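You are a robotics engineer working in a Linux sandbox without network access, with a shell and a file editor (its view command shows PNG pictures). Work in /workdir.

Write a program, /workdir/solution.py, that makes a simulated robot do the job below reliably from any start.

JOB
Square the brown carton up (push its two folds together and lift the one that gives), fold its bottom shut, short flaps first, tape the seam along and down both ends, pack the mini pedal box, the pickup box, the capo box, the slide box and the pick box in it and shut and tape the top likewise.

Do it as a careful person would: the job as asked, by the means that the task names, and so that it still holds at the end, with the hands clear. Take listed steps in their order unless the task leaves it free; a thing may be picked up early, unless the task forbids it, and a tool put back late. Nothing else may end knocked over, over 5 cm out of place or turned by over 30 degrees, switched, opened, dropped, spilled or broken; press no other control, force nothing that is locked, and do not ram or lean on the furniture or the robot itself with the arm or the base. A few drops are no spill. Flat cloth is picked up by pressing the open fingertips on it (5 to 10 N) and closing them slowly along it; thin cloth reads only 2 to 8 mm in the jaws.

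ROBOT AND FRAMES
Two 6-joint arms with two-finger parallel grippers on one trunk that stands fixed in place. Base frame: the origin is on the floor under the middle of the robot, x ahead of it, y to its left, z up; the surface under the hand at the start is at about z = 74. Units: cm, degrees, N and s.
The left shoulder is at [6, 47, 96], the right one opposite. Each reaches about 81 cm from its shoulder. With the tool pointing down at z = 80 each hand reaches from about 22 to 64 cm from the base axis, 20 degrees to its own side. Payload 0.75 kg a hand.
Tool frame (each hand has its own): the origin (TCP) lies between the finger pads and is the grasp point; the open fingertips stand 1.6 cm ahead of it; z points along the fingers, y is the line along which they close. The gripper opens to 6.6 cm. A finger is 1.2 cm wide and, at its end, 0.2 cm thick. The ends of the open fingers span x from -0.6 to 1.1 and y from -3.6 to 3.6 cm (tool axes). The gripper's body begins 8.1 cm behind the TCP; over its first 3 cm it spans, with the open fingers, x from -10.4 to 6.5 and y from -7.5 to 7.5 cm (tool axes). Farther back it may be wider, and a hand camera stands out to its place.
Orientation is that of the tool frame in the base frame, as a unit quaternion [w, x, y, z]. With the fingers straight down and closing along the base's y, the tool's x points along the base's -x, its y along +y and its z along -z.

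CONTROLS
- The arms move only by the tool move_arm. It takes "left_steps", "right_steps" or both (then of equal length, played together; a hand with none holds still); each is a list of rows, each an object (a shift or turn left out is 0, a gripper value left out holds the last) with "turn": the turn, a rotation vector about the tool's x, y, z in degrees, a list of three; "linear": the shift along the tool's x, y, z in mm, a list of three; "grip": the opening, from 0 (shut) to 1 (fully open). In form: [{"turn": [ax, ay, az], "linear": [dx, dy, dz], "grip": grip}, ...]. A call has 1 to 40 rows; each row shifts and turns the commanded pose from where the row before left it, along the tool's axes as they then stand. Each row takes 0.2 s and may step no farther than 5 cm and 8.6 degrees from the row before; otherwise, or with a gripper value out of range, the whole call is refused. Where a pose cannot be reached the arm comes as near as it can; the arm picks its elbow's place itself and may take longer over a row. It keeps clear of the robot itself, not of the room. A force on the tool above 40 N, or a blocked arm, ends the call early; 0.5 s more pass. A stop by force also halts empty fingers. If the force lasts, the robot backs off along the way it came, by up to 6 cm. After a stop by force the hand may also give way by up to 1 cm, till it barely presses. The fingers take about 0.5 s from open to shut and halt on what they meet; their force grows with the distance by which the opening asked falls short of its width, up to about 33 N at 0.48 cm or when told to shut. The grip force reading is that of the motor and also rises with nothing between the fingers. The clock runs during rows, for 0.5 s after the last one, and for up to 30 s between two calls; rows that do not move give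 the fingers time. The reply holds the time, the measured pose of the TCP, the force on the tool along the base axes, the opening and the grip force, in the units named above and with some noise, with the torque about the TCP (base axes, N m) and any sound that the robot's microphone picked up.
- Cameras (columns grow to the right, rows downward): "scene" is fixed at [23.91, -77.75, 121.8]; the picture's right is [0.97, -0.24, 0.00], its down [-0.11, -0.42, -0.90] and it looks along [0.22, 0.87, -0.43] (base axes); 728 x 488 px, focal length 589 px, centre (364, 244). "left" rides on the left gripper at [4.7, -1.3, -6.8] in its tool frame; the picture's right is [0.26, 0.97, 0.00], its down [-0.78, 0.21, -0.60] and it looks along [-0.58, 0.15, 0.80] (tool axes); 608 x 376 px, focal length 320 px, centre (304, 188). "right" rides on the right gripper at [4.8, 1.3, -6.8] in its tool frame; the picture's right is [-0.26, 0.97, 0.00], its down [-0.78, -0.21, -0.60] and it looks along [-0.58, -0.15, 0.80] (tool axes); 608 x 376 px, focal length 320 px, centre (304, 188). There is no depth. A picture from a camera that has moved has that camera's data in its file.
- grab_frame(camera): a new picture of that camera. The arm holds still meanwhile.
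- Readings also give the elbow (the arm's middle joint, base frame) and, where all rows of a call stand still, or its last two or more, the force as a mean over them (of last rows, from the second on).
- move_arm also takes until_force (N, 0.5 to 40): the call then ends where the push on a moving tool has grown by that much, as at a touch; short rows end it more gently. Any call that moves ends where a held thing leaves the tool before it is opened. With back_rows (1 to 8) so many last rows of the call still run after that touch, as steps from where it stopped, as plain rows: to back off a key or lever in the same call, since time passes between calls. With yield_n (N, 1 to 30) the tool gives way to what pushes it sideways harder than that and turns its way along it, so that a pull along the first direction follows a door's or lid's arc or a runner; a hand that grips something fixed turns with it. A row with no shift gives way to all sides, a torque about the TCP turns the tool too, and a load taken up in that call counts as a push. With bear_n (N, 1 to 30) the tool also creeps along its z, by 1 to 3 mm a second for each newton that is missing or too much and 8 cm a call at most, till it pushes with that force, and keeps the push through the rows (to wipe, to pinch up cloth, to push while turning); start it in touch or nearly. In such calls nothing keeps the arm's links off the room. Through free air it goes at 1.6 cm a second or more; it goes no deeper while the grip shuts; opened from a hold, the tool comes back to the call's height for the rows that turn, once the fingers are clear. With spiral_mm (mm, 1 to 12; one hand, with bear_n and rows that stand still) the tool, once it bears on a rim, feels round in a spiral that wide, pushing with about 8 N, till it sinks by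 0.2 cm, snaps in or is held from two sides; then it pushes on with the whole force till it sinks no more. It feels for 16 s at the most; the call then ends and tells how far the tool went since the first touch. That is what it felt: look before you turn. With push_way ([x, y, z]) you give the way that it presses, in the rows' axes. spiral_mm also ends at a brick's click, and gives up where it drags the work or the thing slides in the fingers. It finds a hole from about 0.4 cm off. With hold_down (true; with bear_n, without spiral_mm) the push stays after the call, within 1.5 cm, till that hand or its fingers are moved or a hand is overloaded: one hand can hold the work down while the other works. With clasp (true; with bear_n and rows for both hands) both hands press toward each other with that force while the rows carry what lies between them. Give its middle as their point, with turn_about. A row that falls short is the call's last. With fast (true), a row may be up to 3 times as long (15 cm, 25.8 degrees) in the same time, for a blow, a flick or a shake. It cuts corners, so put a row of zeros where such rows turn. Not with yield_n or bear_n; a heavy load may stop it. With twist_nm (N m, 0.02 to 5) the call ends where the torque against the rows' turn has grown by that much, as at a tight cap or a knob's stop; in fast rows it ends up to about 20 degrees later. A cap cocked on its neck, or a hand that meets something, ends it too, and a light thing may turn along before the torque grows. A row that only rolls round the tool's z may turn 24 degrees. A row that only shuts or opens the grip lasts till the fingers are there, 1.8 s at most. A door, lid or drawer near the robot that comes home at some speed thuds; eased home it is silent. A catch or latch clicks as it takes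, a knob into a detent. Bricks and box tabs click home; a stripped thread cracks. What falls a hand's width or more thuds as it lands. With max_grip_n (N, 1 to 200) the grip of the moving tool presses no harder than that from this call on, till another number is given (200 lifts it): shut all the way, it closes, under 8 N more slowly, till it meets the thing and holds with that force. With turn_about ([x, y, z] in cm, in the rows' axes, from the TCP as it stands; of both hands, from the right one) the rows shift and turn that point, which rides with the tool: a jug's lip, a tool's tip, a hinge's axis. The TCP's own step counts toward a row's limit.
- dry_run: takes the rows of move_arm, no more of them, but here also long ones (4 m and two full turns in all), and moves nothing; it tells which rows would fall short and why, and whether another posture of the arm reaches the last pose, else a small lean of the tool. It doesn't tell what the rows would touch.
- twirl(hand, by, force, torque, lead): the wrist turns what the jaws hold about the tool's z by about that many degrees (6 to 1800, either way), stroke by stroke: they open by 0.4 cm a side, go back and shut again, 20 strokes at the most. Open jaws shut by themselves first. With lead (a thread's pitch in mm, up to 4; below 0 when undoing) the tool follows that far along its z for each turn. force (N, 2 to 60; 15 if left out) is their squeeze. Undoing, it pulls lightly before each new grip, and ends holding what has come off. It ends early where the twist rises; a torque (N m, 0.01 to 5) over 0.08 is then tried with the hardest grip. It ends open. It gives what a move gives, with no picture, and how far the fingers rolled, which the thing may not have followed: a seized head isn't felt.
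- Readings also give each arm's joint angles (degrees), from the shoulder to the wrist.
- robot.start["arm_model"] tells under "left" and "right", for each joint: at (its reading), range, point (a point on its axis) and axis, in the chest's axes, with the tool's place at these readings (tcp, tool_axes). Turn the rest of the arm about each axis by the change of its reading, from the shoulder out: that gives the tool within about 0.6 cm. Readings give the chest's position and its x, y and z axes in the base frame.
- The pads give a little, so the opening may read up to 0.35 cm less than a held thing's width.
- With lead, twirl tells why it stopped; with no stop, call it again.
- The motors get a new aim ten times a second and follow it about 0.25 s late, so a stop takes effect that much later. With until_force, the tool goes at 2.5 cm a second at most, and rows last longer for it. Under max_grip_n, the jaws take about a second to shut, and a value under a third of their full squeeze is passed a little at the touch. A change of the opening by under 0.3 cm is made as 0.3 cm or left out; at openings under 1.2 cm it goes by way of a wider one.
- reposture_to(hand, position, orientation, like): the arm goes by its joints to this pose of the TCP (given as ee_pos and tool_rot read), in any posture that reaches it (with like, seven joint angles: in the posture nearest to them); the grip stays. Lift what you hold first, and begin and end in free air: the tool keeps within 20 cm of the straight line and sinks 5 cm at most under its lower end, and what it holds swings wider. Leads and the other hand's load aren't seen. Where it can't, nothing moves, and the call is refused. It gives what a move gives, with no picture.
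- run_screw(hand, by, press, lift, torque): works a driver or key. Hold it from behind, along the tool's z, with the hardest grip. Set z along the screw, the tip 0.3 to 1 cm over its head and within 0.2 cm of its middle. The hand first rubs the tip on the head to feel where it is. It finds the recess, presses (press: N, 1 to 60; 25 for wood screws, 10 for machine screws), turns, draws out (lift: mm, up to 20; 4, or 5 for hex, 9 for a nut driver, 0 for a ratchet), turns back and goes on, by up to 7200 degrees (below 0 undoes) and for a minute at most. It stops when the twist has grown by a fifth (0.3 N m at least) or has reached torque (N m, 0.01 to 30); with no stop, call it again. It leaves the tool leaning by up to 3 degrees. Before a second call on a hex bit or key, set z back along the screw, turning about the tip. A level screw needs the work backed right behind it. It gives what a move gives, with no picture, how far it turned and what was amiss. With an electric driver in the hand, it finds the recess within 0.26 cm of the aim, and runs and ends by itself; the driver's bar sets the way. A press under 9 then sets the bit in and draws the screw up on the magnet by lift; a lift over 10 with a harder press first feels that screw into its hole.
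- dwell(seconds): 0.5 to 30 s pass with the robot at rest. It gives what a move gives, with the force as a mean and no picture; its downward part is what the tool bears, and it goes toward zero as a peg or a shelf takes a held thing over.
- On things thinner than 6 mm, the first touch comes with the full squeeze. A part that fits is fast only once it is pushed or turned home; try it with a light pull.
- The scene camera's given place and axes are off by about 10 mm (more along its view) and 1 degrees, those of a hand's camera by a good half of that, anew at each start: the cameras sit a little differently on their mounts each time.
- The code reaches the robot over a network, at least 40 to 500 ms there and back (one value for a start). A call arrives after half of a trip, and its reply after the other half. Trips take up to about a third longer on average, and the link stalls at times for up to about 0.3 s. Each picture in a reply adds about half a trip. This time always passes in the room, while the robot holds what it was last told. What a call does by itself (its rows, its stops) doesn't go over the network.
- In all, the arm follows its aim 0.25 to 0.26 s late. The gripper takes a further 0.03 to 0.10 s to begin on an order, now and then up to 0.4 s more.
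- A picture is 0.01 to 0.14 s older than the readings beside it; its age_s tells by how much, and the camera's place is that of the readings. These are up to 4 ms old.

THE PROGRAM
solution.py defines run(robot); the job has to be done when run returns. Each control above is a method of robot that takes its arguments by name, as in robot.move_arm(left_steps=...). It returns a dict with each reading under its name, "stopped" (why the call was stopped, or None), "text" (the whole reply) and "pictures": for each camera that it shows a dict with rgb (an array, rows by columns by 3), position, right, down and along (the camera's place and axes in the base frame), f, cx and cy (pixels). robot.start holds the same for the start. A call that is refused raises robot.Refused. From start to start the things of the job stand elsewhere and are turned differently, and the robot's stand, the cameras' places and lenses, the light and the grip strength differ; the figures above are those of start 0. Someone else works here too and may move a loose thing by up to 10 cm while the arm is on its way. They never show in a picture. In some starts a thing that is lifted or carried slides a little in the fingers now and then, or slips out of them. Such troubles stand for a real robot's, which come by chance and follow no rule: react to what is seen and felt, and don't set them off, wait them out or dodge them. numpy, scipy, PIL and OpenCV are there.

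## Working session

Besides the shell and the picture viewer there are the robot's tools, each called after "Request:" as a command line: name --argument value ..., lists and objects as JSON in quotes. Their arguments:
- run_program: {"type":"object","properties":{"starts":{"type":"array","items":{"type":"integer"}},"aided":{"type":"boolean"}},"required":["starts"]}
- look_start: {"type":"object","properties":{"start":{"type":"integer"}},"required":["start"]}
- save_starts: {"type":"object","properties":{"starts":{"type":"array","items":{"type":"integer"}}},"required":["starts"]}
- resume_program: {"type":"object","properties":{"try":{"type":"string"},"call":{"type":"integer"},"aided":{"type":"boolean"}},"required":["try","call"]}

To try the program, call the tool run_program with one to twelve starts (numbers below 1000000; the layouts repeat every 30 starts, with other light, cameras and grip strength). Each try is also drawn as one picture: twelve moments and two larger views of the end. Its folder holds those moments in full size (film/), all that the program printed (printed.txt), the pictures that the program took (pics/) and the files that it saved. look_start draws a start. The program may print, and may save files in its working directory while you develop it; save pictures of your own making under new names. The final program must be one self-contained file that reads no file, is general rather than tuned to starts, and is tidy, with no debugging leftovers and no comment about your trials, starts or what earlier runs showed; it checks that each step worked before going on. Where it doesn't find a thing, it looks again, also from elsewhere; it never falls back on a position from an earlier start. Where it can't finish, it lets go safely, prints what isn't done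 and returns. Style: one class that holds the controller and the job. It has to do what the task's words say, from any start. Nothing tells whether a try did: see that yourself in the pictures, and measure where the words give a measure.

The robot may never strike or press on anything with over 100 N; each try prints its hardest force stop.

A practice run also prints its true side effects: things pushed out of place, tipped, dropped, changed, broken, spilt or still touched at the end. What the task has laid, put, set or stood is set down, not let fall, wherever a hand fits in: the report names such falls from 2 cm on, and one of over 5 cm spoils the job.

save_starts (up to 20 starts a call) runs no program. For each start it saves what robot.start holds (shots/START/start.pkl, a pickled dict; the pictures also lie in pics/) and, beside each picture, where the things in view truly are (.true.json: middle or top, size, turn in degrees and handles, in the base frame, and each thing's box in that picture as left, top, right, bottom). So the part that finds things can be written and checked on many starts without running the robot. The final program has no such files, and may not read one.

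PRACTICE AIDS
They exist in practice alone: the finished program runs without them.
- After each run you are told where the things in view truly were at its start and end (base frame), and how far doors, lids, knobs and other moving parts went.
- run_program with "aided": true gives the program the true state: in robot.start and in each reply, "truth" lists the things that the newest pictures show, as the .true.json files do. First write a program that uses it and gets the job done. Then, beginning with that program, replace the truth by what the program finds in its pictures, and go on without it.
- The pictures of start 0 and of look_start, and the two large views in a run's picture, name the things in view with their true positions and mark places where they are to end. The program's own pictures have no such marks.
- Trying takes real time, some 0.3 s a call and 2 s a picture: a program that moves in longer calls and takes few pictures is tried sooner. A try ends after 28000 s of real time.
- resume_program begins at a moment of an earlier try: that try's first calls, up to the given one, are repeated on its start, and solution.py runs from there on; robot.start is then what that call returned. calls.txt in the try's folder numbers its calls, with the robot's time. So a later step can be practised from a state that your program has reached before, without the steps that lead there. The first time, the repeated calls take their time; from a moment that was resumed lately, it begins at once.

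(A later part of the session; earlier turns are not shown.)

```bash
cd /workdir; cat src/f_job.py
```

```text
    # ------------------------------------------------------------ squaring the carton up

    @staticmethod
    def stop_pose(ground, bearing, slant, roll, gap=0, up=0):
        """The left hand with its shut fingertips on the table, as a stop for the left fold."""
        tips = lean(bearing, slant) @ turn('z', roll)
        corners = apply(tips, TIP_CORNERS)
        return ground @ shift(-HALF_LENGTH - gap - corners[..., 0].max(-1), 0, up - corners[..., 2].min(-1)) @ tips @ TIPS

    def squaring_place(self):
        """Where the flat carton is to lie, so that the left hand finds room between it and the boxes."""
        yaw = np.clip(yaw_of(ground_of(self.carton)), -94, -84)

        def stop(x, y, bearing, roll, gap):
            return self.stop_pose(stand(x, y, TABLE, yaw), bearing, 42, roll, gap)

        x, y, bearing, _ = choices = grid(range(27, 44, 2), np.arange(-31, -7, 1.5), (-14, 0, 14), (-90, 90))
        room = self.room_for(stand(x, y, TABLE, yaw), outline([block(shift(8, 0, 1), 38, 26, 0)]), 'carton', 'gun', 'handle')
        cost = np.hypot(x - 38, y + 11) / 20 + (bearing / 35) ** 2 + np.maximum(2 - room[:, None], 0)
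        move = Move(stop, choices, (vec(1.5),), 0, cost)
        found = self.plan('square the carton up', {'left': move}, skip=('carton', 'table'), mind_other=False)['left']
        return stand(found.args[0][0], found.args[1][0], TABLE, yaw)

    def make_room(self):
        """Drags the gun aside if it is in the way of the flat carton, or of the right hand at its fold."""
        goal, flat = self.squaring_place(), carton_solid(lying_carton(np.eye(4), 2))
        swept = moved(glide(ground_of(self.carton), goal, ramp(0.2, 1)), flat) + moved(goal, [block(shift(29, 0, 3), 8, 8, 6)])
        guns = shift(0, -np.arange(0, 25.0))[:, None] @ self.gun
        room = distance(apply(guns, outline(GUN_HEAD + GUN_HANDLE)), swept).min((1, 2))
        away = np.argmax(np.minimum(room, 2.5) - np.arange(len(room)) / 1000)
        if away > 1:
            self.drag_gun(guns[away, 0])

    def slide_carton(self, goal, at=10, loops=2, radius=2):
        """Presses two fingertips on the flat carton and draws it over the table."""
        start = ground_of(self.carton)

        def press(bearing, slant, roll, share, up):
            swirl = shift(radius * sin(360 * loops * share), radius * (cos(360 * loops * share) - 1) / 2)
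            tips = glide(start, goal, share) @ swirl @ shift(at, 0, 1.2 + 0.6 * sin(slant) + up)
            return tips @ lean(bearing, slant) @ turn('z', roll) @ TIPS

        _, slant, _ = choices = grid(range(0, 360, 30), (0, 12, 24, 36), (0, 180))
        move = Move(press, choices, (vec(0, 0, 0.5, 1, 1), vec(6, 0, 0, 0, 6)), OPEN, slant / 40)
        (hand, press), = self.plan('slide the carton', *[{hand: move} for hand in HANDS], skip=('carton',), touch=('table',)).items()
        self.park(OTHER[hand])
        self.begin({hand: press}, OPEN, 0, 6)
        self.follow({hand: press(0, vec(1, 0.2))})
        self.follow({hand: press(ramp(0, 1, count=32), 0.2)}, rest=1, bear_n=8)
        self.note('slid')
        self.follow({hand: press(1, 6)}, step=2.5, free=True)
        self.carton = lying_carton(goal, 2)

    def place_flat_carton(self):
        for _ in range(3):
            goal = self.squaring_place()
            off = step_between(ground_of(self.carton), goal)
            if norm(off[:2]) < 2.2 and abs(off[5]) < 4:
                break
            self.slide_carton(goal)
            self.look_at_carton()

    def plan_squaring(self, ground, first):
        """The left hand as a stop, and the right one with the edge of its outer finger at the right fold."""
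        opening = 5.5

        def lifter(aside, roll, shear, gap=0, up=0):
            edge = shift(HALF_LENGTH + 2 * HALF_WIDTH * cos(shear) + gap, aside, CARD + 2 * HALF_WIDTH * sin(shear) + up)
            return ground @ edge @ lean(180, 16) @ shift(-opening / 2) @ turn('z', roll) @ TIPS

        bearing, slant, roll = stops = grid(range(-21, 36, 7), (40, 44), np.r_[-114:-65:6, 66:115:6])
        corners = apply(lean(bearing, slant) @ turn('z', roll), TIP_CORNERS)[:, 0]
        lead = corners[np.arange(len(corners)), corners[..., 0].argmax(-1), 2] - corners[..., 2].min(-1)
        lifters, shears = grid((-1, 0, 1), (-90, 90)), vec(first, first, 50, 82, 82, 105, 135)
        course = vec(1.5, 1, -0.6, 0, 3, 12, 14), vec(6, 0, 0, 0, 6, 12, 16)
        moves = {'left': Move(partial(self.stop_pose, ground), stops, course, 0,
                              np.abs(bearing) / 40 - slant / 20 + 8 * np.abs(lead - 0.45)[:, None]),
                 'right': Move(lifter, lifters, (shears, np.r_[1, [0] * 6], np.r_[6, [0] * 6]), opening, np.abs(lifters[0]) / 4)}
        poses = self.plan('square the carton up', moves, touch=('table', 'carton'), carton=carton_solid(lying_carton(ground, shears)))
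        self.travel({'left': poses['left'](1.5, 6)[0], 'right': poses['right'](first, 1.5, 6)[0]}, {'left': 0, 'right': opening})
        return poses['left'], poses['right']

    def open_folds(self, ground, stop, lifter, level):
        """Pushes the two folds together and lifts the right one, and tells whether the carton gave.

        It gives only to the very edges of the fingertips, set level with its creases; so the right
        hand first feels for the table.
        """
        def edge(hand, pose, *place):
            return origin(invert(ground) @ self.tool(hand) @ invert(pose[0]) @ ground @ shift(*place))

        def fold():
            return edge('right', lifter(0), HALF_LENGTH + 2 * HALF_WIDTH, 0, CARD)

        def span():
            return norm(fold() - edge('left', stop(0, 0), -HALF_LENGTH, 0, CARD))

        flat = CARD + 2 * HALF_WIDTH * sin(2)
        self.follow({'left': stop(vec(1.5, 1.1), vec(1.8, 0.8)), 'right': lifter(2, vec(1.5, 1.1), vec(1, 0))}, rest=1, free=True)
        self.follow({'left': stop(0.7, -0.4), 'right': lifter(2, 1.1, -flat - 0.4)}, step=0.3, rest=1)
        up = level = level + np.clip(fold()[2], -0.3, 0.3)
        for left, right, above in ((0.7, vec(1.1, 1, 0.7), vec(0.6, 0.2, 0)), (0.1, 0.2, 0)):
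            self.follow({'left': stop(left, -0.4), 'right': lifter(2, right, up + above)}, step=0.25, rest=1)
            up -= fold()[2] - flat - level
        self.follow({'left': stop(-0.6, -0.4), 'right': lifter(2, -0.6, up)}, step=0.3, rest=1)
        shut, shears = span(), ramp(2, 29, count=8)
        self.note('squeezed', level, up, shut, self.reading['right_finger_force'])
        # Till it gives, the carton tilts as a whole, and its fold swings wider than an opening wall would.
        gaps = np.sqrt(38 ** 2 - (2 * HALF_WIDTH * sin(shears)) ** 2) - 2 * HALF_LENGTH - 2 * HALF_WIDTH * cos(shears) - 0.6
        self.follow({'right': lifter(shears, gaps, up)}, step=0.8, rest=1)
        for gap in gaps[-1] - np.arange(0.5, 3.1, 0.5):
            self.follow({'right': lifter(29, gap, up)}, step=0.3, rest=1)
            push = self.reading['right_finger_force']
            self.note('squeezed', gap, span(), push)
            if span() < shut - 0.65 - push / 30:
                return True
            if push > 10:
                break
        self.follow({'right': lifter(shears[::-1], np.r_[gaps[:0:-1], 1], up)}, step=1.5)
        self.follow({'left': stop(vec(1, 1), vec(0.3, 6)), 'right': lifter(2, vec(1, 1), vec(1, 6))}, step=2.5, free=True)
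        return False

    def raise_walls(self, level):
        """Opens the carton, and carries its right fold so far over that the walls stay upright."""
        ground, first = ground_of(self.carton), self.carton.shear
        stop, lifter = self.plan_squaring(ground, first)
        if first >= 12:
            self.follow({'left': stop(vec(1.5, 1, -0.3), vec(1.5, -0.3, -0.3)), 'right': lifter(first, vec(1.5, 1, -0.3), -0.6)})
        elif self.open_folds(ground, stop, lifter, level):
            first = 33
        else:
            return
        self.follow({'left': stop(-0.2, -0.3), 'right': lifter(ramp(first, 80, count=14), 0, -0.4)})
        self.follow({'right': lifter(80, 0, -0.4)}, rest=10, bear_n=8, hold_down=True)
        self.note('upright', self.reading['right_finger_force'])
        self.follow({'left': stop(vec(1, 3, 12, 14), vec(0.5, 6, 12, 16))}, step=2.5, free=True)
        self.note('left gone')
        self.follow({'right': lifter(ramp(80, 137, count=12), 0, -0.4)}, bear_n=8, hold_down=True)
        self.note('over')
        self.wait(10)
        self.follow({'right': lifter(ramp(137, 84, count=12), 0, -0.4)}, step=1.5, bear_n=6)
        self.note('back')
        self.follow({'right': lifter(84, vec(0.8, 2, 3), vec(0.5, 2, 8))}, step=2, free=True)
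        self.carton = lying_carton(ground, 82)

    def square_up(self):
        for level in (-0.05, -0.25, 0.1, -0.05, -0.25, 0.1):
            if self.carton.shear < 12:
                self.place_flat_carton()
            self.raise_walls(level)
            self.look_at_carton()
            if self.carton.shear > 72:
                return
        raise Trouble('the carton does not stay square')

    # ------------------------------------------------------------ standing it up and closing it

    def room_for(self, frames, points, *skip):
        """How far a thing, given by points in its frame, keeps from the rest along each of its paths."""
        return distance(apply(frames, points), self.around('table', *skip)).min((-1, -2))

    def work_place(self, height):
        """Where the carton is to stand: on the table, clear of the other things, and handy for taping."""
        x, y, yaw = grid(np.arange(30, 48.0), np.arange(-28, -3.0), range(-55, -24, 5))
        frames = stand(x, y, height, yaw)
        corners = apply(frames, outline([block(shift(0, 0, TABLE + 7 - height), 23, 17, 14)], 5))
        solids = self.around('table', 'carton') + moved(self.gun_home, GUN_HEAD + GUN_HANDLE)
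        room = np.minimum(distance(corners, solids).min((1, 2)) - 1.5, corners[..., 0].min((1, 2)) - self.table[0] + 1)
        reach = slack('right', seam_tools(frames, invert(gun_grip(GUN_DROOP)), *SEAM))
        cost = np.hypot(x - 37, (y + 14) / 1.5) + np.abs(yaw + 40) / 5
        return frames[np.argmax(10 * np.minimum(room, 1.5) + 10 * np.minimum(reach, 1.5) - cost[:, 0]), 0]

    def stand_up(self):
        """Takes the carton by its uppermost bottom flap, and stands it on its top flaps."""
        start, goal, carton = self.carton.frame, self.work_place(ON_FLAPS), self.carton
        heading, points = yaw_of(start), outline(carton_solid(changed(carton, frame=np.eye(4))))

        def carried(half_turns, lift, share):
            tilt, moving = 90 * np.clip(1.1 - share / 0.6, 0, 1), np.clip((share - 0.1) / 0.8, 0, 1)
            height = (ON_FLAPS - TABLE) * cos(tilt) + (start[2, 3] - TABLE) * sin(tilt)
            x, y = (start[k, 3] + (goal[k, 3] - start[k, 3]) * moving for k in (0, 1))
            yaw = heading + (yaw_of(goal) + 180 * half_turns - heading) * np.clip((share - 0.2) / 0.7, 0, 1)
            return stand(x, y, TABLE + height + lift * np.minimum(1, 10 * np.minimum(share, 1 - share)), yaw) @ turn('x', tilt)

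        def pinch(half_turns, lift, along, skew, pitch, roll, share, back=0):
            flap = flap_frame(changed(carton, frame=carried(half_turns, lift, share)), 2, -pitch * np.clip(1 - 4 * share, 0, 1))
            return flap @ shift(along, 0, FLAP - 2.3) @ turn('y', 180 + skew) @ turn('z', roll) @ shift(0, 0, -back)

        choices = grid((-1, 0, 1), (3, 10), (-5, 0, 5), range(-50, 51, 20), (0, 7, 14), (0, 180))
        half_turns, lift, along, skew, pitch, _ = choices
        shares = np.linspace(0, 1, 11)
        tight = np.clip(1.5 - self.room_for(carried(half_turns, lift, shares[1:-1]), points, 'carton'), 0, 9)[:, None]
        cost = 2 * tight + lift / 30 + np.abs(along) / 8 + np.abs(skew) / 100 + pitch / 14 + np.abs(half_turns) / 5
        move = Move(pinch, choices, (np.r_[0, shares, 1], np.r_[7, 0 * shares, 7]), 4, cost)
        self.park('left')
        pinch = self.plan('stand the carton up', {'right': move}, skip=('carton',))['right']
        self.travel({'right': pinch(0, 7)[0]}, {'right': 4})
        self.follow({'right': pinch(0)}, rest=1)
        self.grip(right=0)
        self.note('pinch', self.width('right'))
        if not 0.1 < self.width('right') < 0.9:
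            raise Trouble('the flap is not between the fingers')
        self.follow({'right': pinch(np.linspace(0, 1, 41))}, step=1.8, rest=2)
        self.note('stood', self.width('right'))
        self.grip(right=4)
        self.follow({'right': pinch(1, 8)}, step=2, free=True)
        self.carton = new_carton(goal, 85)

    def park(self, *hands):
        self.travel({hand: REST[hand] for hand in hands})

    def both(self, poses, *course):
        return {hand: pose(*course) for hand, pose in poses.items()}

    def begin(self, poses, opening, *course):
        """Takes the hands through free air to a point of their course."""
        self.travel({hand: pose(*course)[0] for hand, pose in poses.items()}, dict.fromkeys(poses, opening))

    def flap_tip(self, k, angle, along, reach, out, up):
        """A level frame by the outer face of an upper flap, with x toward the middle of the carton."""
        carton = changed(self.carton, shear=90)
        tip = origin(flap_frame(carton, k, angle) @ shift(along, -0.4 - out, reach))
        return stand(tip[..., 0], tip[..., 1], tip[..., 2] + up, yaw_of(wall_frame(carton, k)) + 90)

    def with_flaps(self, walls, angles):
        """The carton's solid as two of its upper flaps go through the angles."""
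        return carton_solid(changed(self.carton, upper=[angles if k in walls else a for k, a in enumerate(self.carton.upper)]))

    def fold_short_flaps(self):
        """Pushes both short flaps in together, and so far down that they come to rest about level."""
        first = min(self.carton.upper[1::2])

        def push(k, tilt, slant, more, roll, angle, out=0, up=0):
            tip = self.flap_tip(k, angle, 0, np.interp(angle, (60, 120, 150), (6, 4.5, 3.3)), out, up)
            return tip @ turn('x', tilt) @ lean(0, slant + more * np.interp(angle, (90, 135), (1, 0))) @ turn('z', roll) @ TIPS

        tilt, slant, more, roll = choices = grid((-18, -9, 0, 9, 18), (3, 8, 13, 17, 22), (0, 18), (-90, 0, 90, 180))
        # Leaning farther, the finger's tapered side would meet the crease.
        cost = 9 * (slant > np.select([roll == 0, roll == 180], [22, 17], 13)) + np.abs(tilt) / 40 + slant / 60
        course = vec(first, first, first, 50, 95, 142), vec(3, 3, 0, 0, 0, 0), vec(6, 0, 0, 0, 0, 0)
        moves = {hand: Move(partial(push, k), choices, course, 0, cost) for hand, k in zip(HANDS, (3, 1))}
        poses = self.plan('fold the short flaps', moves, touch=('carton',), carton=self.with_flaps((1, 3), course[0]))
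        self.begin(poses, 0, first, 3, 6)
        self.follow(self.both(poses, first, vec(3, 0)), step=1.5)
        self.follow(self.both(poses, ramp(first, 165, count=18)), step=1)
        self.wait(10)
        self.note('shorts')
        self.follow(self.both(poses, ramp(165, 60, count=7)), step=1.5)
        self.follow(self.both(poses, 60, 2, 6), step=2.5, free=True)
        self.carton = changed(self.carton, shear=90, upper=[self.carton.upper[0], 85, self.carton.upper[2], 85])

    def fold_long_flaps(self):
        """Pushes both long flaps down together, and holds them till their creases have set."""
        first = min(self.carton.upper[::2])

        def push(k, along, bearing, slant, roll, angle, out=0, up=0):
            return self.flap_tip(k, angle, along * (1 - k), 6.3, out, up) @ lean(bearing, slant) @ turn('z', roll) @ TIPS

        bearing, slant, _ = choices = grid(range(-100, 101, 20), (20, 32, 44, 54), (-90, 0, 90, 180))
        course = vec(first, first, first, 45, 90), vec(2, 2, 0, 0, 0), vec(6, 0, 0, 0, 0)
        variants = [{hand: Move(partial(push, k, along), choices, course, 0, abs(along) / 10 + np.abs(bearing) / 300)
                     for hand, k in zip(HANDS, (2, 0))} for along in (0, -4)]
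        poses = self.plan('fold the long flaps', *variants, touch=('carton',), carton=self.with_flaps((0, 2), course[0]))
        self.begin(poses, 0, first, 2, 6)
        self.follow(self.both(poses, first, vec(2, 0)), step=1.5)
        self.follow(self.both(poses, ramp(first, 35, count=7)), step=0.8, rest=12)
        self.note('half')
        self.follow(self.both(poses, ramp(35, 106, count=8)), step=1)
        self.wait(10)
        self.note('longs')
        self.follow(self.both(poses, ramp(106, 35)), step=1.5)
        self.follow(self.both(poses, 35, 2, 5), step=2.5, free=True)
        self.carton = changed(self.carton, upper=[53, self.carton.upper[1], 53, self.carton.upper[3]])

    # ------------------------------------------------------------ the tape gun

    def drag_gun(self, goal):
        """Takes the gun by its handle and draws it over the table."""
        def take(slant, skew, roll, share, back=0):
            way = origin(goal) - origin(self.gun)
            gun = shift(share * way[0], share * way[1]) @ self.gun
            return gun @ gun_grip(slant, skew) @ turn('z', roll) @ shift(0, 0, -back)

        slant, skew, _ = choices = grid((0, 10), (-10, 0, 10), (0, 180))
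        move = Move(take, choices, (vec(0, 0, 1, 1), vec(8, 0, 0, 8)), 5.4, np.abs(skew) / 8)
        take = self.plan('move the tape gun', {'right': move}, skip=('gun', 'handle'), touch=('table',))['right']
        self.grasp_handle(take)
        self.follow({'right': take(1)}, rest=1)
        self.grip(right=5.4)
        self.gun = take(1)[0] @ turn('z', -take.args[2][0]) @ invert(gun_grip(take.args[0][0]))
        self.follow({'right': take(1, 8)}, step=2.5, free=True)

    def grasp_handle(self, take):
        self.travel({'right': take(0, 8)[0]}, {'right': 5.4})
        self.follow({'right': take(0)}, step=1.5, rest=1)
        self.grip(right=0)
        self.note('handle', self.width('right'))
        if not 1.7 < self.width('right') < 2.6:
            raise Trouble('the handle is not between the fingers')

    def plan_tilt(self, gun, purpose):
        """The right hand's way to the gun's handle, and on with it till the gun hangs against the hand."""
        def take(slant, skew, share, back=0, up=0):
            skewed = gun @ gun_grip(0, skew) @ invert(gun_grip(0))
            tilted = skewed @ shift(15.2, 0, -2.9) @ turn('y', 40 * share) @ shift(-15.2, 0, 2.9)
            return shift(0, 0, up) @ tilted @ gun_grip(slant + (GUN_DROOP - slant) * share) @ shift(0, 0, -back)

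        slant, skew = choices = grid((0, 8, 16, 24), range(-15, 16, 5))
        course = vec(0, 0, 0.5, 1, 1), vec(8, 0, 0, 0, 0), vec(0, 0, 0, 0, 8)
        load, self.load['right'] = self.load['right'], None
        try:
            move = Move(take, choices, course, 5.4, np.abs(skew) / 12 - slant / 60)
            return self.plan(purpose, {'right': move}, skip=('gun', 'handle'), touch=('table',))['right']
        finally:
            self.load['right'] = load

    def lift_gun(self):
        take = self.plan_tilt(self.gun, 'take the tape gun')
        self.grasp_handle(take)
        self.follow({'right': take(ramp(0, 1.05, count=8))}, step=1.5, rest=2, max_grip_n=12)
        self.follow({'right': take(1.05)}, rest=4, max_grip_n=200)
        self.follow({'right': take(1, 0, 8)}, step=1.5, rest=1, free=True)
        self.gun = None
        self.hold_gun(gun_grip(GUN_DROOP))

    def hold_gun(self, grip):
        self.gun_in_hand = invert(grip)
        self.load['right'] = outline(moved(self.gun_in_hand, GUN_HEAD + GUN_HANDLE), 5)

    def lay_gun_down(self, goal):
        """Sets the gun's head on the table, and lowers the handle, which turns in the fingers."""
        take = self.plan_tilt(goal, 'lay the tape gun down')
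        self.travel({'right': take(1, 0, 8)[0]})
        self.follow({'right': take(ramp(1, 0, count=8))}, step=1, rest=2)
        self.note('laid')
        self.load['right'], self.gun = None, goal
        self.grip(right=5.4)
        self.follow({'right': take(0, 8)}, step=2, free=True)

    def gun_tools(self, *course):
        return seam_tools(self.carton.frame, self.gun_in_hand, *course)

    def tape_seam(self):
        """Tapes up one end, along the seam and down the other end, while the left hand holds the carton."""
        top, end = self.carton.frame @ shift(0, 0, HINGE_HEIGHT[0] + CARD / 2), HALF_LENGTH + CARD + ROLLER_RADIUS
        shut = carton_solid(changed(self.carton, upper=[90] * 4))

        def hold(along, aside, bearing, slant, roll, up, back=0):
            return top @ shift(along, aside, up) @ lean(bearing, slant) @ shift(0, 0, -back) @ turn('z', roll) @ TIPS

        def roll_along(*course):
            return Move(lambda _, *course: self.gun_tools(*course)[None], grid((0,)), course, 2.2)

        choices = grid((-7, -5, -3), (0,), (-30, -15, 0, 15), (25, 35, 45, 55), (0, 180))
        first = {'left': Move(hold, choices, (vec(8, 4, 0, 0, 0, 7), vec(0, 0, 0, 0, 0, 8)), OPEN,
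                              np.abs(choices[0] + 3) / 8 + np.abs(choices[2]) / 40),
                 'right': roll_along(vec(20, 20, end + 2, end + 2, 5, 5), vec(0, 0, -5, 3, 3, 3), vec(*[100] * 4, 92, 92))}
        choices = grid((-4, 0, 4), (6.5,), range(-130, 1, 15), (35, 45, 55), (0, 90, 180, 270))
        second = {'left': Move(hold, choices, (vec(4, 0, 0, 0, 0, 0), vec(6, 0, 0, 0, 0, 0)), 0, np.abs(choices[0]) / 8),
                  'right': roll_along(vec(5, 5, -4, -end, -end - 2.5, -end - 5), vec(3, 3, 3, 3.5, -4.5, 0), vec(92, 92, 65, 35, 30, 65))}
        hold, brace = (self.plan(purpose, moves, touch=('carton',), carton=shut)['left']
                       for purpose, moves in (('hold the flaps shut', first), ('hold the carton', second)))

        def roll(*points, step=0.8):
            along, above, pitch, on, down = [ramp(*values, count=3) for values in zip(*points)]
            tools = self.gun_tools(along, above, pitch)
            forces = origin(turn('z', yaw_of(top)) @ shift(-on, 0, -down))
            self.follow({'right': pressing('right', tools, tools @ self.gun_in_hand @ ROLLER, forces)}, step=step, swing=4)
            self.note('roll', points[-1])

        self.travel({'left': hold(8)[0], 'right': self.gun_tools(20, 0, 100)}, {'left': OPEN})
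        self.follow({'left': hold(vec(5, 1))}, step=0.8)
        self.follow({'left': pressing('left', hold(0.5), hold(0.5) @ invert(TIPS), vec(0, 0, -20))}, step=0.7, rest=1, openings={'left': 4.5})
        self.carton = changed(self.carton, upper=[90] * 4)
        self.note('held')
        roll((end + 3, -5.5, 102, 0, 0), (end, -5.5, 102, 0, 0), step=1.5)
        roll((end, -5.5, 102, 0, 0), (end, -5.5, 102, 9, 0))
        roll((end, -5.5, 102, 9, 0), (end, -0.3, 102, 9, -2))
        roll((end - 0.2, 0.5, 102, 8, -1), (end - 0.8, 1.1, 102, 6, 2), (end - 1.6, 1.2, 100, 3, 6), (5, 1.2, 92, 2, 7))
        self.follow({'left': hold(vec(2, 7), vec(0, 8))}, step=1.5, free=True)
        self.travel({'left': brace(4, 6)[0]}, {'left': 0})
        self.follow({'left': join(brace(vec(3, 0.6)), pressing('left', brace(0.4), brace(0.4) @ invert(TIPS), vec(0, 0, -14)))}, step=1, rest=1)
        roll((5, 1.2, 92, 2, 7), (-4, 1.2, 65, 2, 7))
        roll((-4, 1.2, 65, 2, 7), (-end + 1.6, 1.2, 38, 2, 7))
        roll((-end + 0.8, 1.1, 36, 0, 6), (-end + 0.2, 0.5, 34, -4, 5), (-end, -0.3, 32, -7, 2))
        roll((-end, -0.3, 32, -7, 2), (-end, -5.5, 30, -7, 2))
        self.cut(roll, end)
        self.follow({'left': brace(vec(2, 4), vec(0, 6))}, step=2, free=True)

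    def cut(self, roll, end):
        roll((-end, -5.5, 30, -7, 2), (-end, -5.5, 48, -5, 0))
        roll((-end, -5.5, 48, -5, 0), (-end - 0.8, -5.5, 65, -4, 0))
        roll((-end - 0.8, -5.5, 65, -4, 0), (-end - 1.2, -7, 65, 0, 0))
        roll((-end - 1.2, -7, 65, 0, 0), (-end - 4, -6, 65, 0, 0))
        roll((-end - 4, -6, 65, 0, 0), (-end - 6, 0, 65, 0, 0))
        roll((-end - 6, 0, 65, 0, 0), (-end - 6, 6, 65, 0, 0))

    # ------------------------------------------------------------ the job

    def steps(self):
        look = self.look_at_carton
        return [('calibrate', self.calibrate), ('room', self.make_room), ('place', self.place_flat_carton), ('square', self.square_up),
                ('stand', self.stand_up), ('look2', look), ('short', self.fold_short_flaps), ('look3', look),
                ('long', self.fold_long_flaps), ('lookgun', self.look_at_gun), ('gun', self.lift_gun), ('inhand', self.look_at_held_gun), ('look4', lambda: self.see_carton(self.look_at(origin(self.carton.frame), ('left',)))),
                ('tape', self.tape_seam), ('down', lambda: self.lay_gun_down(self.gun_home)), ('look5', look)]
```

```bash
cd /workdir; cat dev/harness.py dev/truth.py dev/x1.py dev/mock.py dv.sh lg.sh last.sh; cat src/c_vision.py
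```

```text
# ---------------------------------------------------------------- practice only: harness
import os, pickle, glob, json, time, traceback
np.set_printoptions(precision=1, suppress=True, linewidth=200)
START = int(os.getcwd().split('start')[-1]) if 'start' in os.getcwd() else 0

class Spy:
    def __init__(s, robot): s.robot = robot; s.start = robot.start; s.Refused = robot.Refused; s.n = 0; s.truth = []; s.heard = []; s.log = []; s.time = 0; s.moves = []
    def __getattr__(s, name):
        def call(**k):
            o = getattr(s.robot, name)(**k); s.n += 1; s.time = o.get('time_s', s.time)
            if name != 'grab_frame': s.moves.append((s.n, name, k, {a: b for a, b in o.items() if a not in ('pictures', 'truth')}))
            if name == 'grab_frame': s.truth.append(o.get('truth'))
            s.heard += [l[7:] for l in o.get('text', '').split('\n') if l.startswith('heard')]
            if o.get('stopped'): print('  STOP', s.n, o['stopped'][:150])
            return o
        return call

class Dev(CartonPacker):
    NOTES = ()
    def picture(s, hand):
        shot = super().picture(hand); shot.call = s.robot.n; shot.truth = s.robot.truth[-1]; shot.step = s.step
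        shot.state = {k: getattr(s, k, None) for k in ('carton', 'gun', 'gun_in_hand')}; shot.state['boxes'] = dict(s.boxes)
        shot.state['q'] = {h: s.joints(h) for h in HANDS}; shot.state['width'] = {h: s.width(h) for h in HANDS}
        s.robot.log.append(shot); return shot
    def truth_of(s, shots, scene=True):
        L = [x.truth for x in shots]
        if scene: s.robot.grab_frame(camera='scene'); L = [s.robot.truth[-1]] + L
        return merge_truth(L)
    def note(s, *a):
        if a[0] in ('settle', 'edges'): print(s.robot.n, a[0], *[str(np.round(x, 2).tolist()) for x in a[1:]], file=open('log.txt', 'a')); return
        if s.NOTES != 'all' and a[0] not in s.NOTES and s.step not in s.NOTES: return
        T = s.truth_of([]); c = true_carton(T, s.carton)
        err = {h: (origin(s.tool(h)) - origin(s.aimed(h))).round(1).tolist() for h in HANDS}
        if 'red tape gun' in T and s.load['right'] is not None and c is not None and s.gun is None:
            g = s.true_grip(T['red tape gun']); R = invert(c.frame) @ s.tool('right') @ invert(g) @ ROLLER
            a = a + ('roller', origin(R) - vec(0, 0, 5.23), 'e%.0f phi%.0f' % (atan(-R[2, 0], R[0, 0]), atan(g[0, 2], -g[2, 2])))
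        a = a + tuple(str({k: v for k, v in t.items() if k in ('name', 'centre', 'size')}) for n, t in T.items() if 'tape' in n and 'gun' not in n)
        print('  ', s.robot.n, *[np.round(np.array(x) * 1.0, 2) if not isinstance(x, str) else x for x in a], 'e', *err.values(), 'F', *[[round(x) for x in s.reading[h + '_wrist_force']] for h in HANDS],
              c and carton_text(c), *s.robot.heard, file=open('log.txt', 'a')); s.robot.heard = []
    def see_table(s, shots, points):
        s.robot.grab_frame(camera='scene')
        T = merge_truth([s.robot.start.get('truth')] + s.robot.truth); json.dump([list(T0) for T0 in s.robot.truth if T0], open('survey_truth.json', 'w'))
        w = layout(START % 30)
        s.carton = true_carton(T); g = ground_of(s.carton); s.carton = lying_carton(stand(g[0, 3], g[1, 3], TABLE, yaw_of(g)), 2)
        s.boxes = {k: true_frame(T[k]) for k in BOXES}; s.tray = true_tray(T['blue order tray']) if 'blue order tray' in T else w.tray
        s.leaflet = true_leaflet(T['carton leaflet']) if 'carton leaflet' in T else w.leaflet; s.table = w.table
        s.gun = true_frame(T['red tape gun']) if 'red tape gun' in T else w.gun
        if 'red tape gun' not in T: s.look_at_gun()
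        s.gun_home = s.gun; s.points = points
        tops = [(p[2] - TRAY_FLOOR - BOXES[k].size[2]) for k, f in s.boxes.items() for p in points if (np.abs(apply(invert(f), p[None])[0, :2]) < BOXES[k].size[:2] / 2 - .4).all()]
        print('   pts', len(points), 'top err %.2f' % np.median(tops), 'ground', pose_text(g), 'gun', pose_text(s.gun), 'rel', pose_text(invert(g) @ s.gun))
    def see_carton(s, shots):
        c = true_carton(s.truth_of(shots), s.carton); print('   carton', carton_text(c), file=open('log.txt', 'a'))
        if abs(c.frame[2, 2]) > .9: c.frame = stand(*origin(c.frame), yaw_of(c.frame))
        else: g = ground_of(c); c.frame = lying_carton(stand(g[0, 3], g[1, 3], TABLE, yaw_of(g)), c.shear).frame
        s.carton = c
    def see_gun(s, shots): s.gun = true_frame(s.truth_of(shots, False)['red tape gun'])
    def true_grip(s, t):
        tool = s.tool('right'); c = vec(*t['centre']); w = tool[:3, :3].T @ (c - t['handles'][0])
        gy = vec(0, np.sign(w[1]), 0); gx = unit(w * vec(1, 0, 1)); G = shift(*c); G[:3, :3] = tool[:3, :3] @ np.c_[gx, gy, np.cross(gx, gy)]
        return invert(G) @ tool
    def see_held_gun(s, shots):
        g = s.true_grip(s.truth_of(shots)['red tape gun']); print('   grip', origin(g), 'phi %.1f' % atan(g[0, 2], -g[2, 2]), s.width('right')); s.hold_gun(g)

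def practise(robot, cls, until=None):
    spy = Spy(robot); j = cls(spy) if robot.start['time_s'] == 0 else cls.__new__(cls); first = 0
    if robot.start['time_s'] > 0:
        for f in sorted(glob.glob(f'/workdir/runs/*_start{START}/ck_*.pkl'))[::-1]:
            d = pickle.load(open(f, 'rb'))
            if abs(d['reading']['time_s'] - robot.start['time_s']) < .3 and norm(vec(*d['reading']['right_ee_pos']) - robot.start['right_ee_pos']) < .1: break
        else: raise RuntimeError('no checkpoint')
        spy.n, name = d.pop('call'), d.pop('next'); j.__dict__.update(d); j.robot = spy; first = [n for n, _ in j.steps()].index(name); print('resumed', f)
    try:
        marks = []
        for i, (name, step) in enumerate(j.steps()):
            if i < first: continue
            if i > first and not name.startswith('look'):
                j.wait(.5); d = {k: v for k, v in j.__dict__.items() if k != 'robot'}; d['reading'] = {k: v for k, v in j.reading.items() if k not in ('pictures', 'truth')}
                pickle.dump({**d, 'call': spy.n, 'next': name}, open(f'ck_{name}.pkl', 'wb')); marks.append(f'{name}:{spy.n}@{spy.time:.0f}')
            j.step = name; step()
            if name == until: break
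    except Trouble as e: print('TROUBLE in', j.step, e, traceback.extract_tb(e.__traceback__)[1:][-3:][0].lineno)
    finally:
        print(*marks, 'end %.0f' % spy.time)
        for x in spy.log: x.rgb = None
        pickle.dump(spy.log, open('shots.pkl', 'wb')); pickle.dump(({a: b for a, b in robot.start.items() if a not in ('pictures', 'truth')}, spy.moves, j.errors), open('moves.pkl', 'wb'))

# ---------------------------------------------------------------- practice only: truth -> state
WALLS = ('front', 'right', 'back', 'left')

def merge_truth(lists):
    return {t['name'].replace('brown carton ', ''): t for l in lists for t in (l or [])}

def half_turned(c):
    return changed(c, frame=c.frame @ turn('z', 180), upper=c.upper[2:] + c.upper[:2], lower=c.lower[2:] + c.lower[:2])

def over_turned(c):
    sw = lambda a: [a[2], a[1], a[0], a[3]]
    return changed(c, frame=c.frame @ turn('x', 180), shear=180 - c.shear, upper=sw(c.lower), lower=sw(c.upper))

def true_carton(T, like=None):
    sh = [T[k]['now'] for k in ('right wall', 'left wall') if k in T] + [180 - T[k]['now'] for k in ('back wall',) if k in T]
    shear = np.mean(sh) if sh else (like.shear if like else 2)
    c = new_carton(np.eye(4), shear, *[[T.get(f'{w} {e} flap', {}).get('now', np.nan) for w in WALLS] for e in ('bottom', 'top')])
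    A, B = [], []
    for k, w in enumerate(WALLS):
        n = w + ' wall' if k else 'brown carton'
        if n in T: A.append(origin(wall_frame(c, k))); B.append(T[n]['centre'])
        for lower, e in ((False, 'bottom'), (True, 'top')):
            n = f'{w} {e} flap'
            if n in T:
                F = flap_frame(c, k, T[n]['now'], lower); A += [origin(F @ shift(0, 0, FLAP / 2)), origin(F)]; B += [T[n]['centre'], T[n]['pivot']]
    if len(A) < 4: return None
    A, B = np.array(A), np.array(B); R = Rotation.align_vectors(B - B.mean(0), A - A.mean(0))[0].as_matrix()
    c.frame = np.eye(4); c.frame[:3, :3] = R; c.frame[:3, 3] = B.mean(0) - R @ A.mean(0)
    c.miss = np.abs(apply(c.frame, A) - B).max()
    if like is not None:
        c = max((c, half_turned(c), over_turned(c), half_turned(over_turned(c))), key=lambda x: np.trace(x.frame[:3, :3].T @ like.frame[:3, :3]))
    for k in range(4):
        if np.isnan(c.upper[k]): c.upper[k] = like.upper[k] if like else 0
        if np.isnan(c.lower[k]): c.lower[k] = like.lower[k] if like else 0
    return c

def true_frame(t): return stand(*t['centre'], t['yaw'])
def true_tray(t): return stand(*t['centre'][:2], TABLE, t['yaw'] + 90 * (t['size'][0] < t['size'][1]))
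def true_leaflet(t): return stand(*t['centre'][:2], TABLE, wrap(t['yaw'] + 90, 180)) @ shift(-t['size'][1] / 2)
def pose_text(f): return f'({f[0,3]:.1f},{f[1,3]:.1f},{f[2,3]:.1f},{yaw_of(f):.0f})'
def carton_text(c):
    return f'{pose_text(c.frame)} up{c.frame[2,2]:.2f} sh{c.shear:.0f} U{[round(a) for a in c.upper]} L{[round(a) for a in c.lower]}'
class X(Dev):
    NOTES = ('squeezed', 'upright', 'back', 'over', 'pinch', 'stood', 'shorts', 'half', 'longs', 'tape', 'laid', 'handle')
def run(robot): practise(robot, X)
import sys
for f in ('src/a_geom','src/b_things','src/c_vision'): exec(compile(open(f'/workdir/{f}.py').read(),f,'exec'))
import glob
exec(compile(''.join(open(f).read() for f in sorted(glob.glob('/workdir/src/[d-y]_*.py'))),'cls','exec'))
for f in ('dev/truth','dev/layouts'): exec(compile(open(f'/workdir/{f}.py').read(),f,'exec'))
import time, traceback
np.set_printoptions(precision=1, suppress=True, linewidth=200)
class Fake:
    Refused = RuntimeError
    def __init__(s, n):
        s.start = pickle.load(open(f'/workdir/shots/{n}/start.pkl', 'rb')); s.time = 0
class Mock(CartonPacker):
    """no physics: the hands are where they are aimed"""
    def joints(s, hand): return s.aim[hand] if hasattr(s, 'aim') else read_joints(hand, s.reading)
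    def play(s, tracks, openings=None, rest=0, free=False, **feel):
        s.opening.update(openings or {}); s.robot.time += .2 * (max([len(t) for t in tracks.values()], default=0) + rest) + .8
        for h, t in tracks.items(): s.aim[h] = t[-1]
    def settle(s, *a, **k): pass
    def wait(s, t): s.robot.time += t
    def width(s, hand): return {"room": 2.1, "gun": 2.1, "stand": .3}.get(s.step, 0)
    def picture(s, hand): return None
    def note(s, *a): pass
    def open_folds(s, *a):
        s.reading = {'right_finger_force': 2}; super().open_folds(*a); return True
    def tool(s, h): return s.aimed(h)
    def see_carton(s, shots): pass
    see_gun = see_held_gun = see_carton
    def weigh(s, moves, **o):
        b = super().weigh(moves, **o); b.moves, b.o = moves, o; s.last.append(b); return b
    def explain(s, b):
        o = dict(b.o); o.pop('mind_other', 0); touch, skip = o.pop('touch', ()), o.pop('skip', ()); S = {k: v for k, v in {**s.solids(), **o}.items() if k not in skip}; out = []; Q = {}; B = {}
        for h, m in b.moves.items():
            P = b.poses[h](*m.course); P = P.reshape(-1, 4, 4); q = Q[h] = inverse(h, P); B[h] = s.balls(h, m.opening); c, r = arm_balls(h, q, B[h])
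            sl = [slack(h, P[i:i + 1]) for i in range(len(P))]; i = np.argmin(sl); L = [(sl[i], f'slack@{i}{q[i].round().astype(int).tolist()}'.replace(' ', ''))]
            for k, v in S.items():
                f = TIP_BALLS * (k in touch); d = distance(c[:, f:], v) - r[f:]; i, n = np.unravel_index(d.argmin(), d.shape); L.append((d.min(), f'{k}@{i}b{n + f}'))
            out += [f'{h[0]}:{t}={v:.1f}' for v, t in sorted(L)[:3] if v < 1]
        for h in HANDS: Q.setdefault(h, s.aim[h]); B.setdefault(h, s.balls(h))
        g = np.ravel(s.apart(Q, B)); return ' {' + ' '.join(out) + (f' apart@{g.argmin()}={g.min():.1f}' if g.min() < 1 else '') + '}'
    def plan(s, purpose, *v, **o):
        s.last = []
        try: return super().plan(purpose, *v, **o)
        finally:
            b = max(s.last, key=lambda x: x.score)
            if purpose != 'look' or b.room < .1: s.rooms.append(f'{s.step}:{b.room:.1f}' + (str([[round(float(np.ravel(a)[0]), 1) for a in p.args if not callable(a) and np.size(a) == 1] for p in b.poses.values()]).replace(' ', '').replace('.0', '') if s.verbose else '') + (s.explain(b) if b.room < (.6 if s.verbose else .1) else ''))
def trial(n, verbose=False, until=None, cls=Mock):
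    j = cls(Fake(n)); w = layout(n); j.rooms = []; j.last = []; j.verbose = verbose; t0 = time.time()
    for k in ('carton', 'gun', 'tray', 'leaflet', 'table', 'boxes'): setattr(j, k, getattr(w, k))
    j.gun_home = j.gun; j.aim = {h: vec(*q) for h, q in zip(HANDS, SURVEY[-1])}; end = 'ok'
    try:
        for name, step in j.steps()[1:]:
            j.step = name; step()
            if name in ('stand', 'place'): j.rooms.append(pose_text(j.carton.frame))
            if name == until: break
    except Trouble as e: end = f'TROUBLE {j.step}: {e} {[x.lineno for x in traceback.extract_tb(e.__traceback__)][1:]}'
    print(n, end, f'{j.robot.time:.0f}s cpu{time.time() - t0:.0f}', *j.rooms, flush=True); return j
if __name__ == '__main__':
    a = sys.argv[1:]; v = '-v' in a; until = [x[2:] for x in a if x.startswith('u=')]
    for n in [int(x) for x in a if x.isdigit()] or range(30): trial(n, v, until[0] if until else None)
#!/bin/bash
# ./dv.sh dev/xNN.py : practice build
cd /workdir; cat src/[a-y]_*.py dev/truth.py dev/layouts.py dev/harness.py "$@" > solution.py; python3 -m py_compile solution.py
#!/bin/bash
# ./lg.sh RUN STARTS... : compact logs
r=$1; shift; for s in "$@"; do echo "== $s"; sed -e 's/U\[0, 0, 0, 0\] //; s/L\[0, 0, 0, 0\]//; s/up-\?0.00 //; s/up-\?1.00 //; s/, /,/g; s/-0\.0\([],]\)/0\1/g; s/\.0\([],) ]\)/\1/g; s/^ *//' /workdir/runs/${r}_start$s/log.txt | grep -Ev "${SKIP:-NOTHING}" | uniq; done
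#!/bin/bash
# usage: last.sh cols scale glob...   -> sheet of last run's pictures
cd /workdir; R=$(ls -d runs/* | tail -1); c=$1; s=$2; shift 2; F=""; for g in "$@"; do F="$F $(ls $R/$g)"; done; rm -f tmp/s.png; python3 tmp/v.py $c $s $F

# ---------------------------------------------------------------- calibration

# The joint angles (left, right) from which the hand cameras survey the table.
SURVEY = [((-28, -10, 91, -2, 97, -13), (52, 6, 77, 5, 98, 37)),
          ((20, -14, 132, -45, 74, 97), (68, 4, 116, -48, 35, 10)),
          ((-25, -38, 145, -86, 33, -56), (17, 9, 95, 68, 54, 62)),
          ((7, 44, 78, -60, 106, -24), (47, 40, 48, 5, 90, -59)),
          ((-36, 40, 59, -40, 82, 18), (-11, 34, 77, 48, 102, -46)),
          ((-41, 28, 62, -21, 73, -2), (-53, 2, 155, 66, 95, 2)),
          ((-73, 46, 54, 56, 102, 15), (-23, -46, 145, 48, 69, -117)),
          ((-58, 18, 60, -6, 100, -27), (13, -21, 102, -2, 103, -1))]
# How far off a hand's joint readings and its camera's mount may be, and a single picture beyond that.
ERROR_SPREAD = vec(1, 1.5, 1.5, 2.5, 2.5, 2.5, 0.6, 0.6, 0.6, 0.5, 0.5, 0.5)
PICTURE_SPREAD = vec(0.04, 0.04, 0.04, 0.08, 0.08, 0.08)
# Planes, with their extents, that lie about as the table's top and the leaflet's face do.
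PLANES = [(shift(15, -70, TABLE + 3), (65, 120)), (shift(55, -65, TABLE - 4) @ turn('y', -53), (45, 90))]
FINGER_CORNERS = np.array([(x, y, z) for xs, ys, z in [((-0.35, 0.85), (0, 0.2), 1.6), ((-1.7, 1.7), (0, 1.8), -1.5),
                                                       ((-3, 2.6), (0, 2.6), -4.2)] for x in xs for y in ys])


def camera_frame(shot, errors):
    """Where the camera of a picture was, given the errors of its arm's readings and of its mount."""
    return forward(shot.hand, shot.joints + errors[:6]) @ shot.mount @ step_frame(errors[6:])


def project(shot, points, camera=None):
    """The pixels of points in a picture."""
    local = apply(invert(shot.camera if camera is None else camera), points)
    return local[..., :2] / np.maximum(local[..., 2:], 0.5) * shot.focal + shot.centre


def rays(shot, pixels):
    return unit(np.c_[(pixels - shot.centre) / shot.focal, np.ones(len(pixels))]) @ shot.camera[:3, :3].T


def tinted(shot, colour):
    """Where a picture has a colour, given as hue, its spread and the least saturation."""
    hue, saturation, value = np.moveaxis(cv2.cvtColor(shot.rgb, cv2.COLOR_RGB2HSV_FULL), -1, 0)
    return (np.abs(wrap(hue * (360 / 256) - colour[0])) < colour[1]) & (saturation > 255 * colour[2]) & (value > 40)


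def finger_mask(shot, border):
    """Where a picture is not covered by the hand's own fingers."""
    mask = np.ones(shot.rgb.shape[:2], np.uint8)
    for side in (1, -1):
        corners = (FINGER_CORNERS + vec(0, shot.opening / 2, 0)) * vec(1, side, 1)
        pixels = project(shot, corners, invert(shot.tool) @ shot.camera)
        cv2.fillConvexPoly(mask, cv2.convexHull(np.round(pixels).astype(np.int32)), 0)
    return cv2.erode(mask, np.ones((2 * border + 1,) * 2))


def plane_to_picture(shot, plane, scale):
    """The homography from a raster on a frame's x-y plane, `scale` pixels to the cm, into a picture."""
    lens = np.array([[shot.focal, 0, shot.centre[0]], [0, shot.focal, shot.centre[1]], [0, 0, 1]])
    return lens @ (invert(shot.camera) @ plane)[:3, [0, 1, 3]] @ np.diag([1 / scale, 1 / scale, 1])


def features(shot):
    """Pixels and descriptors of a picture's features: as it is, and as if it faced each of the PLANES."""
    grey, free = cv2.cvtColor(shot.rgb, cv2.COLOR_RGB2GRAY), finger_mask(shot, 10)
    free[:4] = free[-4:] = free[:, :4] = free[:, -4:] = 0
    sift, found = cv2.SIFT_create(1200, contrastThreshold=0.012, enable_precise_upscale=True), []
    for plane, size in [(None, None)] + PLANES:
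        if plane is None:
            warp, view, mask = np.eye(3), grey, free
        else:
            warp, size = plane_to_picture(shot, plane, 8), (8 * size[0], 8 * size[1])
            view = cv2.warpPerspective(grey, warp, size, flags=cv2.INTER_CUBIC | cv2.WARP_INVERSE_MAP,
                                       borderMode=cv2.BORDER_REPLICATE)
            mask = cv2.warpPerspective(free, warp, size, flags=cv2.INTER_NEAREST | cv2.WARP_INVERSE_MAP)
        keys = [key for key in sift.detect(view, mask) if key.size < 14 and (warp @ vec(*key.pt, 1))[2] > 0]
        if plane is not None:
            keys = list({key.pt: key for key in keys}.values())
            for key in keys:
                key.angle = 0
        looks = sift.compute(view, keys)[1] if keys else np.ones((0, 128), np.float32)
        pixels = np.array([(*key.pt, 1) for key in keys]).reshape(-1, 3) @ warp.T
        found.append((pixels[:, :2] / pixels[:, 2:], np.sqrt(looks / (looks.sum(1)[:, None] + 1))))
    return found


def matches(shot_a, shot_b, found_a, found_b, tolerance):
    """The features that look alike in two pictures, among those whose rays pass within the tolerance."""
    (pixels_a, looks_a), (pixels_b, looks_b) = found_a, found_b
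    if min(len(pixels_a), len(pixels_b)) < 2:
        return np.zeros((0, 2), int)
    ray_a, ray_b = rays(shot_a, pixels_a), rays(shot_b, pixels_b)
    base = unit(origin(shot_b.camera) - origin(shot_a.camera))
    meet = (np.abs(unit(np.cross(base, ray_a)) @ ray_b.T) < tolerance) & ((ray_a @ base)[:, None] > ray_b @ base - tolerance)
    alike = looks_a @ looks_b.T * meet
    a, b = np.arange(len(alike)), alike.argmax(1)
    mutual, best = alike.argmax(0)[b] == a, alike[a, b]
    alike[a, b] = 0
    return np.c_[a, b][mutual & (best > 0.88) & (1 - best < 0.6 * (1 - alike.max(1)))]


def feature_tracks(shots, found, rough):
    """Sightings of points that three or more pictures show: picture, point and pixel of each."""
    parent = {}

    def root(key):
        while parent.setdefault(key, key) != key:
            key = parent[key]
        return key

    for i, j in itertools.combinations(range(len(shots)), 2):
        pairs = [((i, kind, a), (j, kind, b)) for kind, both in enumerate(zip(found[i], found[j]))
                 for a, b in matches(shots[i], shots[j], *both, 0.15 if rough else 0.008)]
        if rough:
            if len(pairs) < 12:
                continue
            flat = [np.array([(found[k][kind][0][x] - shots[k].centre) / shots[k].focal for k, kind, x in side])
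                    for side in zip(*pairs)]
            _, agree = cv2.findEssentialMat(*flat, np.eye(3), cv2.RANSAC, 0.999, 1 / shots[i].focal, 300)
            pairs = list(itertools.compress(pairs, agree[:, 0])) if agree is not None and agree.sum() >= 12 else []
        for a, b in pairs:
            parent[root(a)] = root(b)
    groups = {}
    for key in list(parent):
        groups.setdefault(root(key), []).append(key)
    tracks = [group for group in groups.values() if len(group) == len({key[0] for key in group}) >= 3]
    if len(tracks) < 30:
        raise Trouble('the pictures have too little in common to calibrate the arms')
    rows = np.array([(i, k, *found[i][kind][0][x]) for k, track in enumerate(tracks) for i, kind, x in track])
    return rows[:, 0].astype(int), rows[:, 1].astype(int), rows[:, 2:]


def totals(index, values, count):
    """The sums of the values that have the same index."""
    columns = [np.bincount(index, column, count) for column in values.reshape(len(index), -1).T]
    return np.stack(columns, -1).reshape((count,) + values.shape[1:])


def known_heights(shots, picture, point, pixels):
    """The height that each point has if it lies on the top of the box whose colour is all about it."""
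    heights, at = np.full(point.max() + 1, np.nan), np.round(pixels).astype(int)
    for kind in BOXES.values():
        shares = np.array([cv2.blur(tinted(shot, kind.colour).astype(np.float32), (13, 13)) for shot in shots])
        share = np.bincount(point, shares[picture, at[:, 1], at[:, 0]]) / np.bincount(point)
        heights[share > 0.4] = TRAY_FLOOR + kind.size[2]
    return heights


def adjust_bundle(shots, errors, picture, point, pixels, blur):
    """Fits both hands' errors and the points to sightings that may at first miss by `blur` pixels.

    Returns the errors, the points that fit well, and how many of those each picture shows.
    """
    count, points_count = len(shots), point.max() + 1
    focal = np.array([shot.focal for shot in shots])[picture, None]
    seen = (pixels - np.array([shot.centre for shot in shots])[picture]) / focal
    cameras = np.array([shot.camera for shot in shots])
    ray = unit(np.einsum('nij,nj->ni', cameras[picture, :3, :3], np.c_[seen, np.ones(len(seen))]))
    across = np.eye(3) - ray[:, :, None] * ray[:, None, :]
    points = np.linalg.solve(totals(point, across, points_count) + 1e-6 * np.eye(3),
                             totals(point, across @ origin(cameras)[picture, :, None], points_count))[..., 0]
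    heights = known_heights(shots, picture, point, pixels)
    prior = np.r_[ERROR_SPREAD, ERROR_SPREAD, np.tile(PICTURE_SPREAD, count)] ** -2.0
    unknowns = np.r_[errors['left'], errors['right'], np.zeros(6 * count)]
    chain = np.c_[np.zeros((6 * count, 24)), np.eye(6 * count)]
    for k in range(24):
        for i, shot in enumerate(shots):
            first = 12 * HANDS.index(shot.hand)
            errors = unknowns[first:first + 12]
            camera = camera_frame(shot, errors)
            cameras[i] = camera @ step_frame(unknowns[24 + 6 * i:30 + 6 * i])
            if k % 6 == 0:
                chain[6 * i:6 * i + 6, first:first + 12] = np.array(
                    [step_between(camera, camera_frame(shot, errors + nudge)) for nudge in np.eye(12) * 0.01]).T / 0.01
        view = invert(cameras)[picture]
        local = apply(view, points[point, None])[:, 0]
        depth = np.maximum(local[:, 2:], 3)
        miss, scale = (local[:, :2] / depth - seen) * focal, max(0.6, blur * 0.7 ** k)
        weight = ((local[:, 2] > 3) / (scale ** 2 + norm(miss) ** 2))[:, None, None]
        slope = np.concatenate([np.eye(2) + np.zeros((len(seen), 1, 1)), -(local[:, :2] / depth)[..., None]], 2)
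        slope *= (focal / depth)[..., None]
        by_point = slope @ view[:, :3, :3]
        by_camera = np.concatenate([-slope, np.radians(np.cross(slope, local[:, None]))], 2)
        point_t, camera_t = (weight * np.swapaxes(by, 1, 2) for by in (by_point, by_camera))
        firm = totals(point, point_t @ by_point, points_count) + 1e-3 * np.eye(3)
        pull = totals(point, point_t @ miss[..., None], points_count)
        above = np.nan_to_num(points[:, 2] - heights, nan=99)
        trust = (np.abs(above) < 0.8) / ((scale / 6) ** 2 + above ** 2)
        firm[:, 2, 2] += trust
        pull[:, 2, 0] += trust * above
        loose = np.linalg.inv(firm)
        mixed = np.zeros((points_count, count, 6, 3))
        mixed[point, picture] = camera_t @ by_point
        mixed = mixed.reshape(points_count, -1, 3)
        passed = mixed @ loose
        stiffness = -np.tensordot(passed, mixed, ((0, 2), (0, 2)))
        for i, own in enumerate(totals(picture, camera_t @ by_camera, count)):
            stiffness[6 * i:6 * i + 6, 6 * i:6 * i + 6] += own
        force = totals(picture, camera_t @ miss[..., None], count).ravel() - (passed @ pull).sum(0)[:, 0]
        change = -np.linalg.solve(chain.T @ stiffness @ chain + np.diag(prior), chain.T @ force + prior * unknowns)
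        unknowns += change
        points -= (loose @ (pull + ((chain @ change) @ mixed)[..., None]))[..., 0]
    fits = (norm(miss) < 1.2) & (local[:, 2] > 3)
    sharp = (np.bincount(point, fits) >= 3) & (np.trace(loose, axis1=1, axis2=2) < 0.3 ** 2)
    errors = dict(zip(HANDS, unknowns[:24].reshape(2, 12)))
    return errors, points[sharp], np.bincount(picture, fits & sharp[point], count)
```

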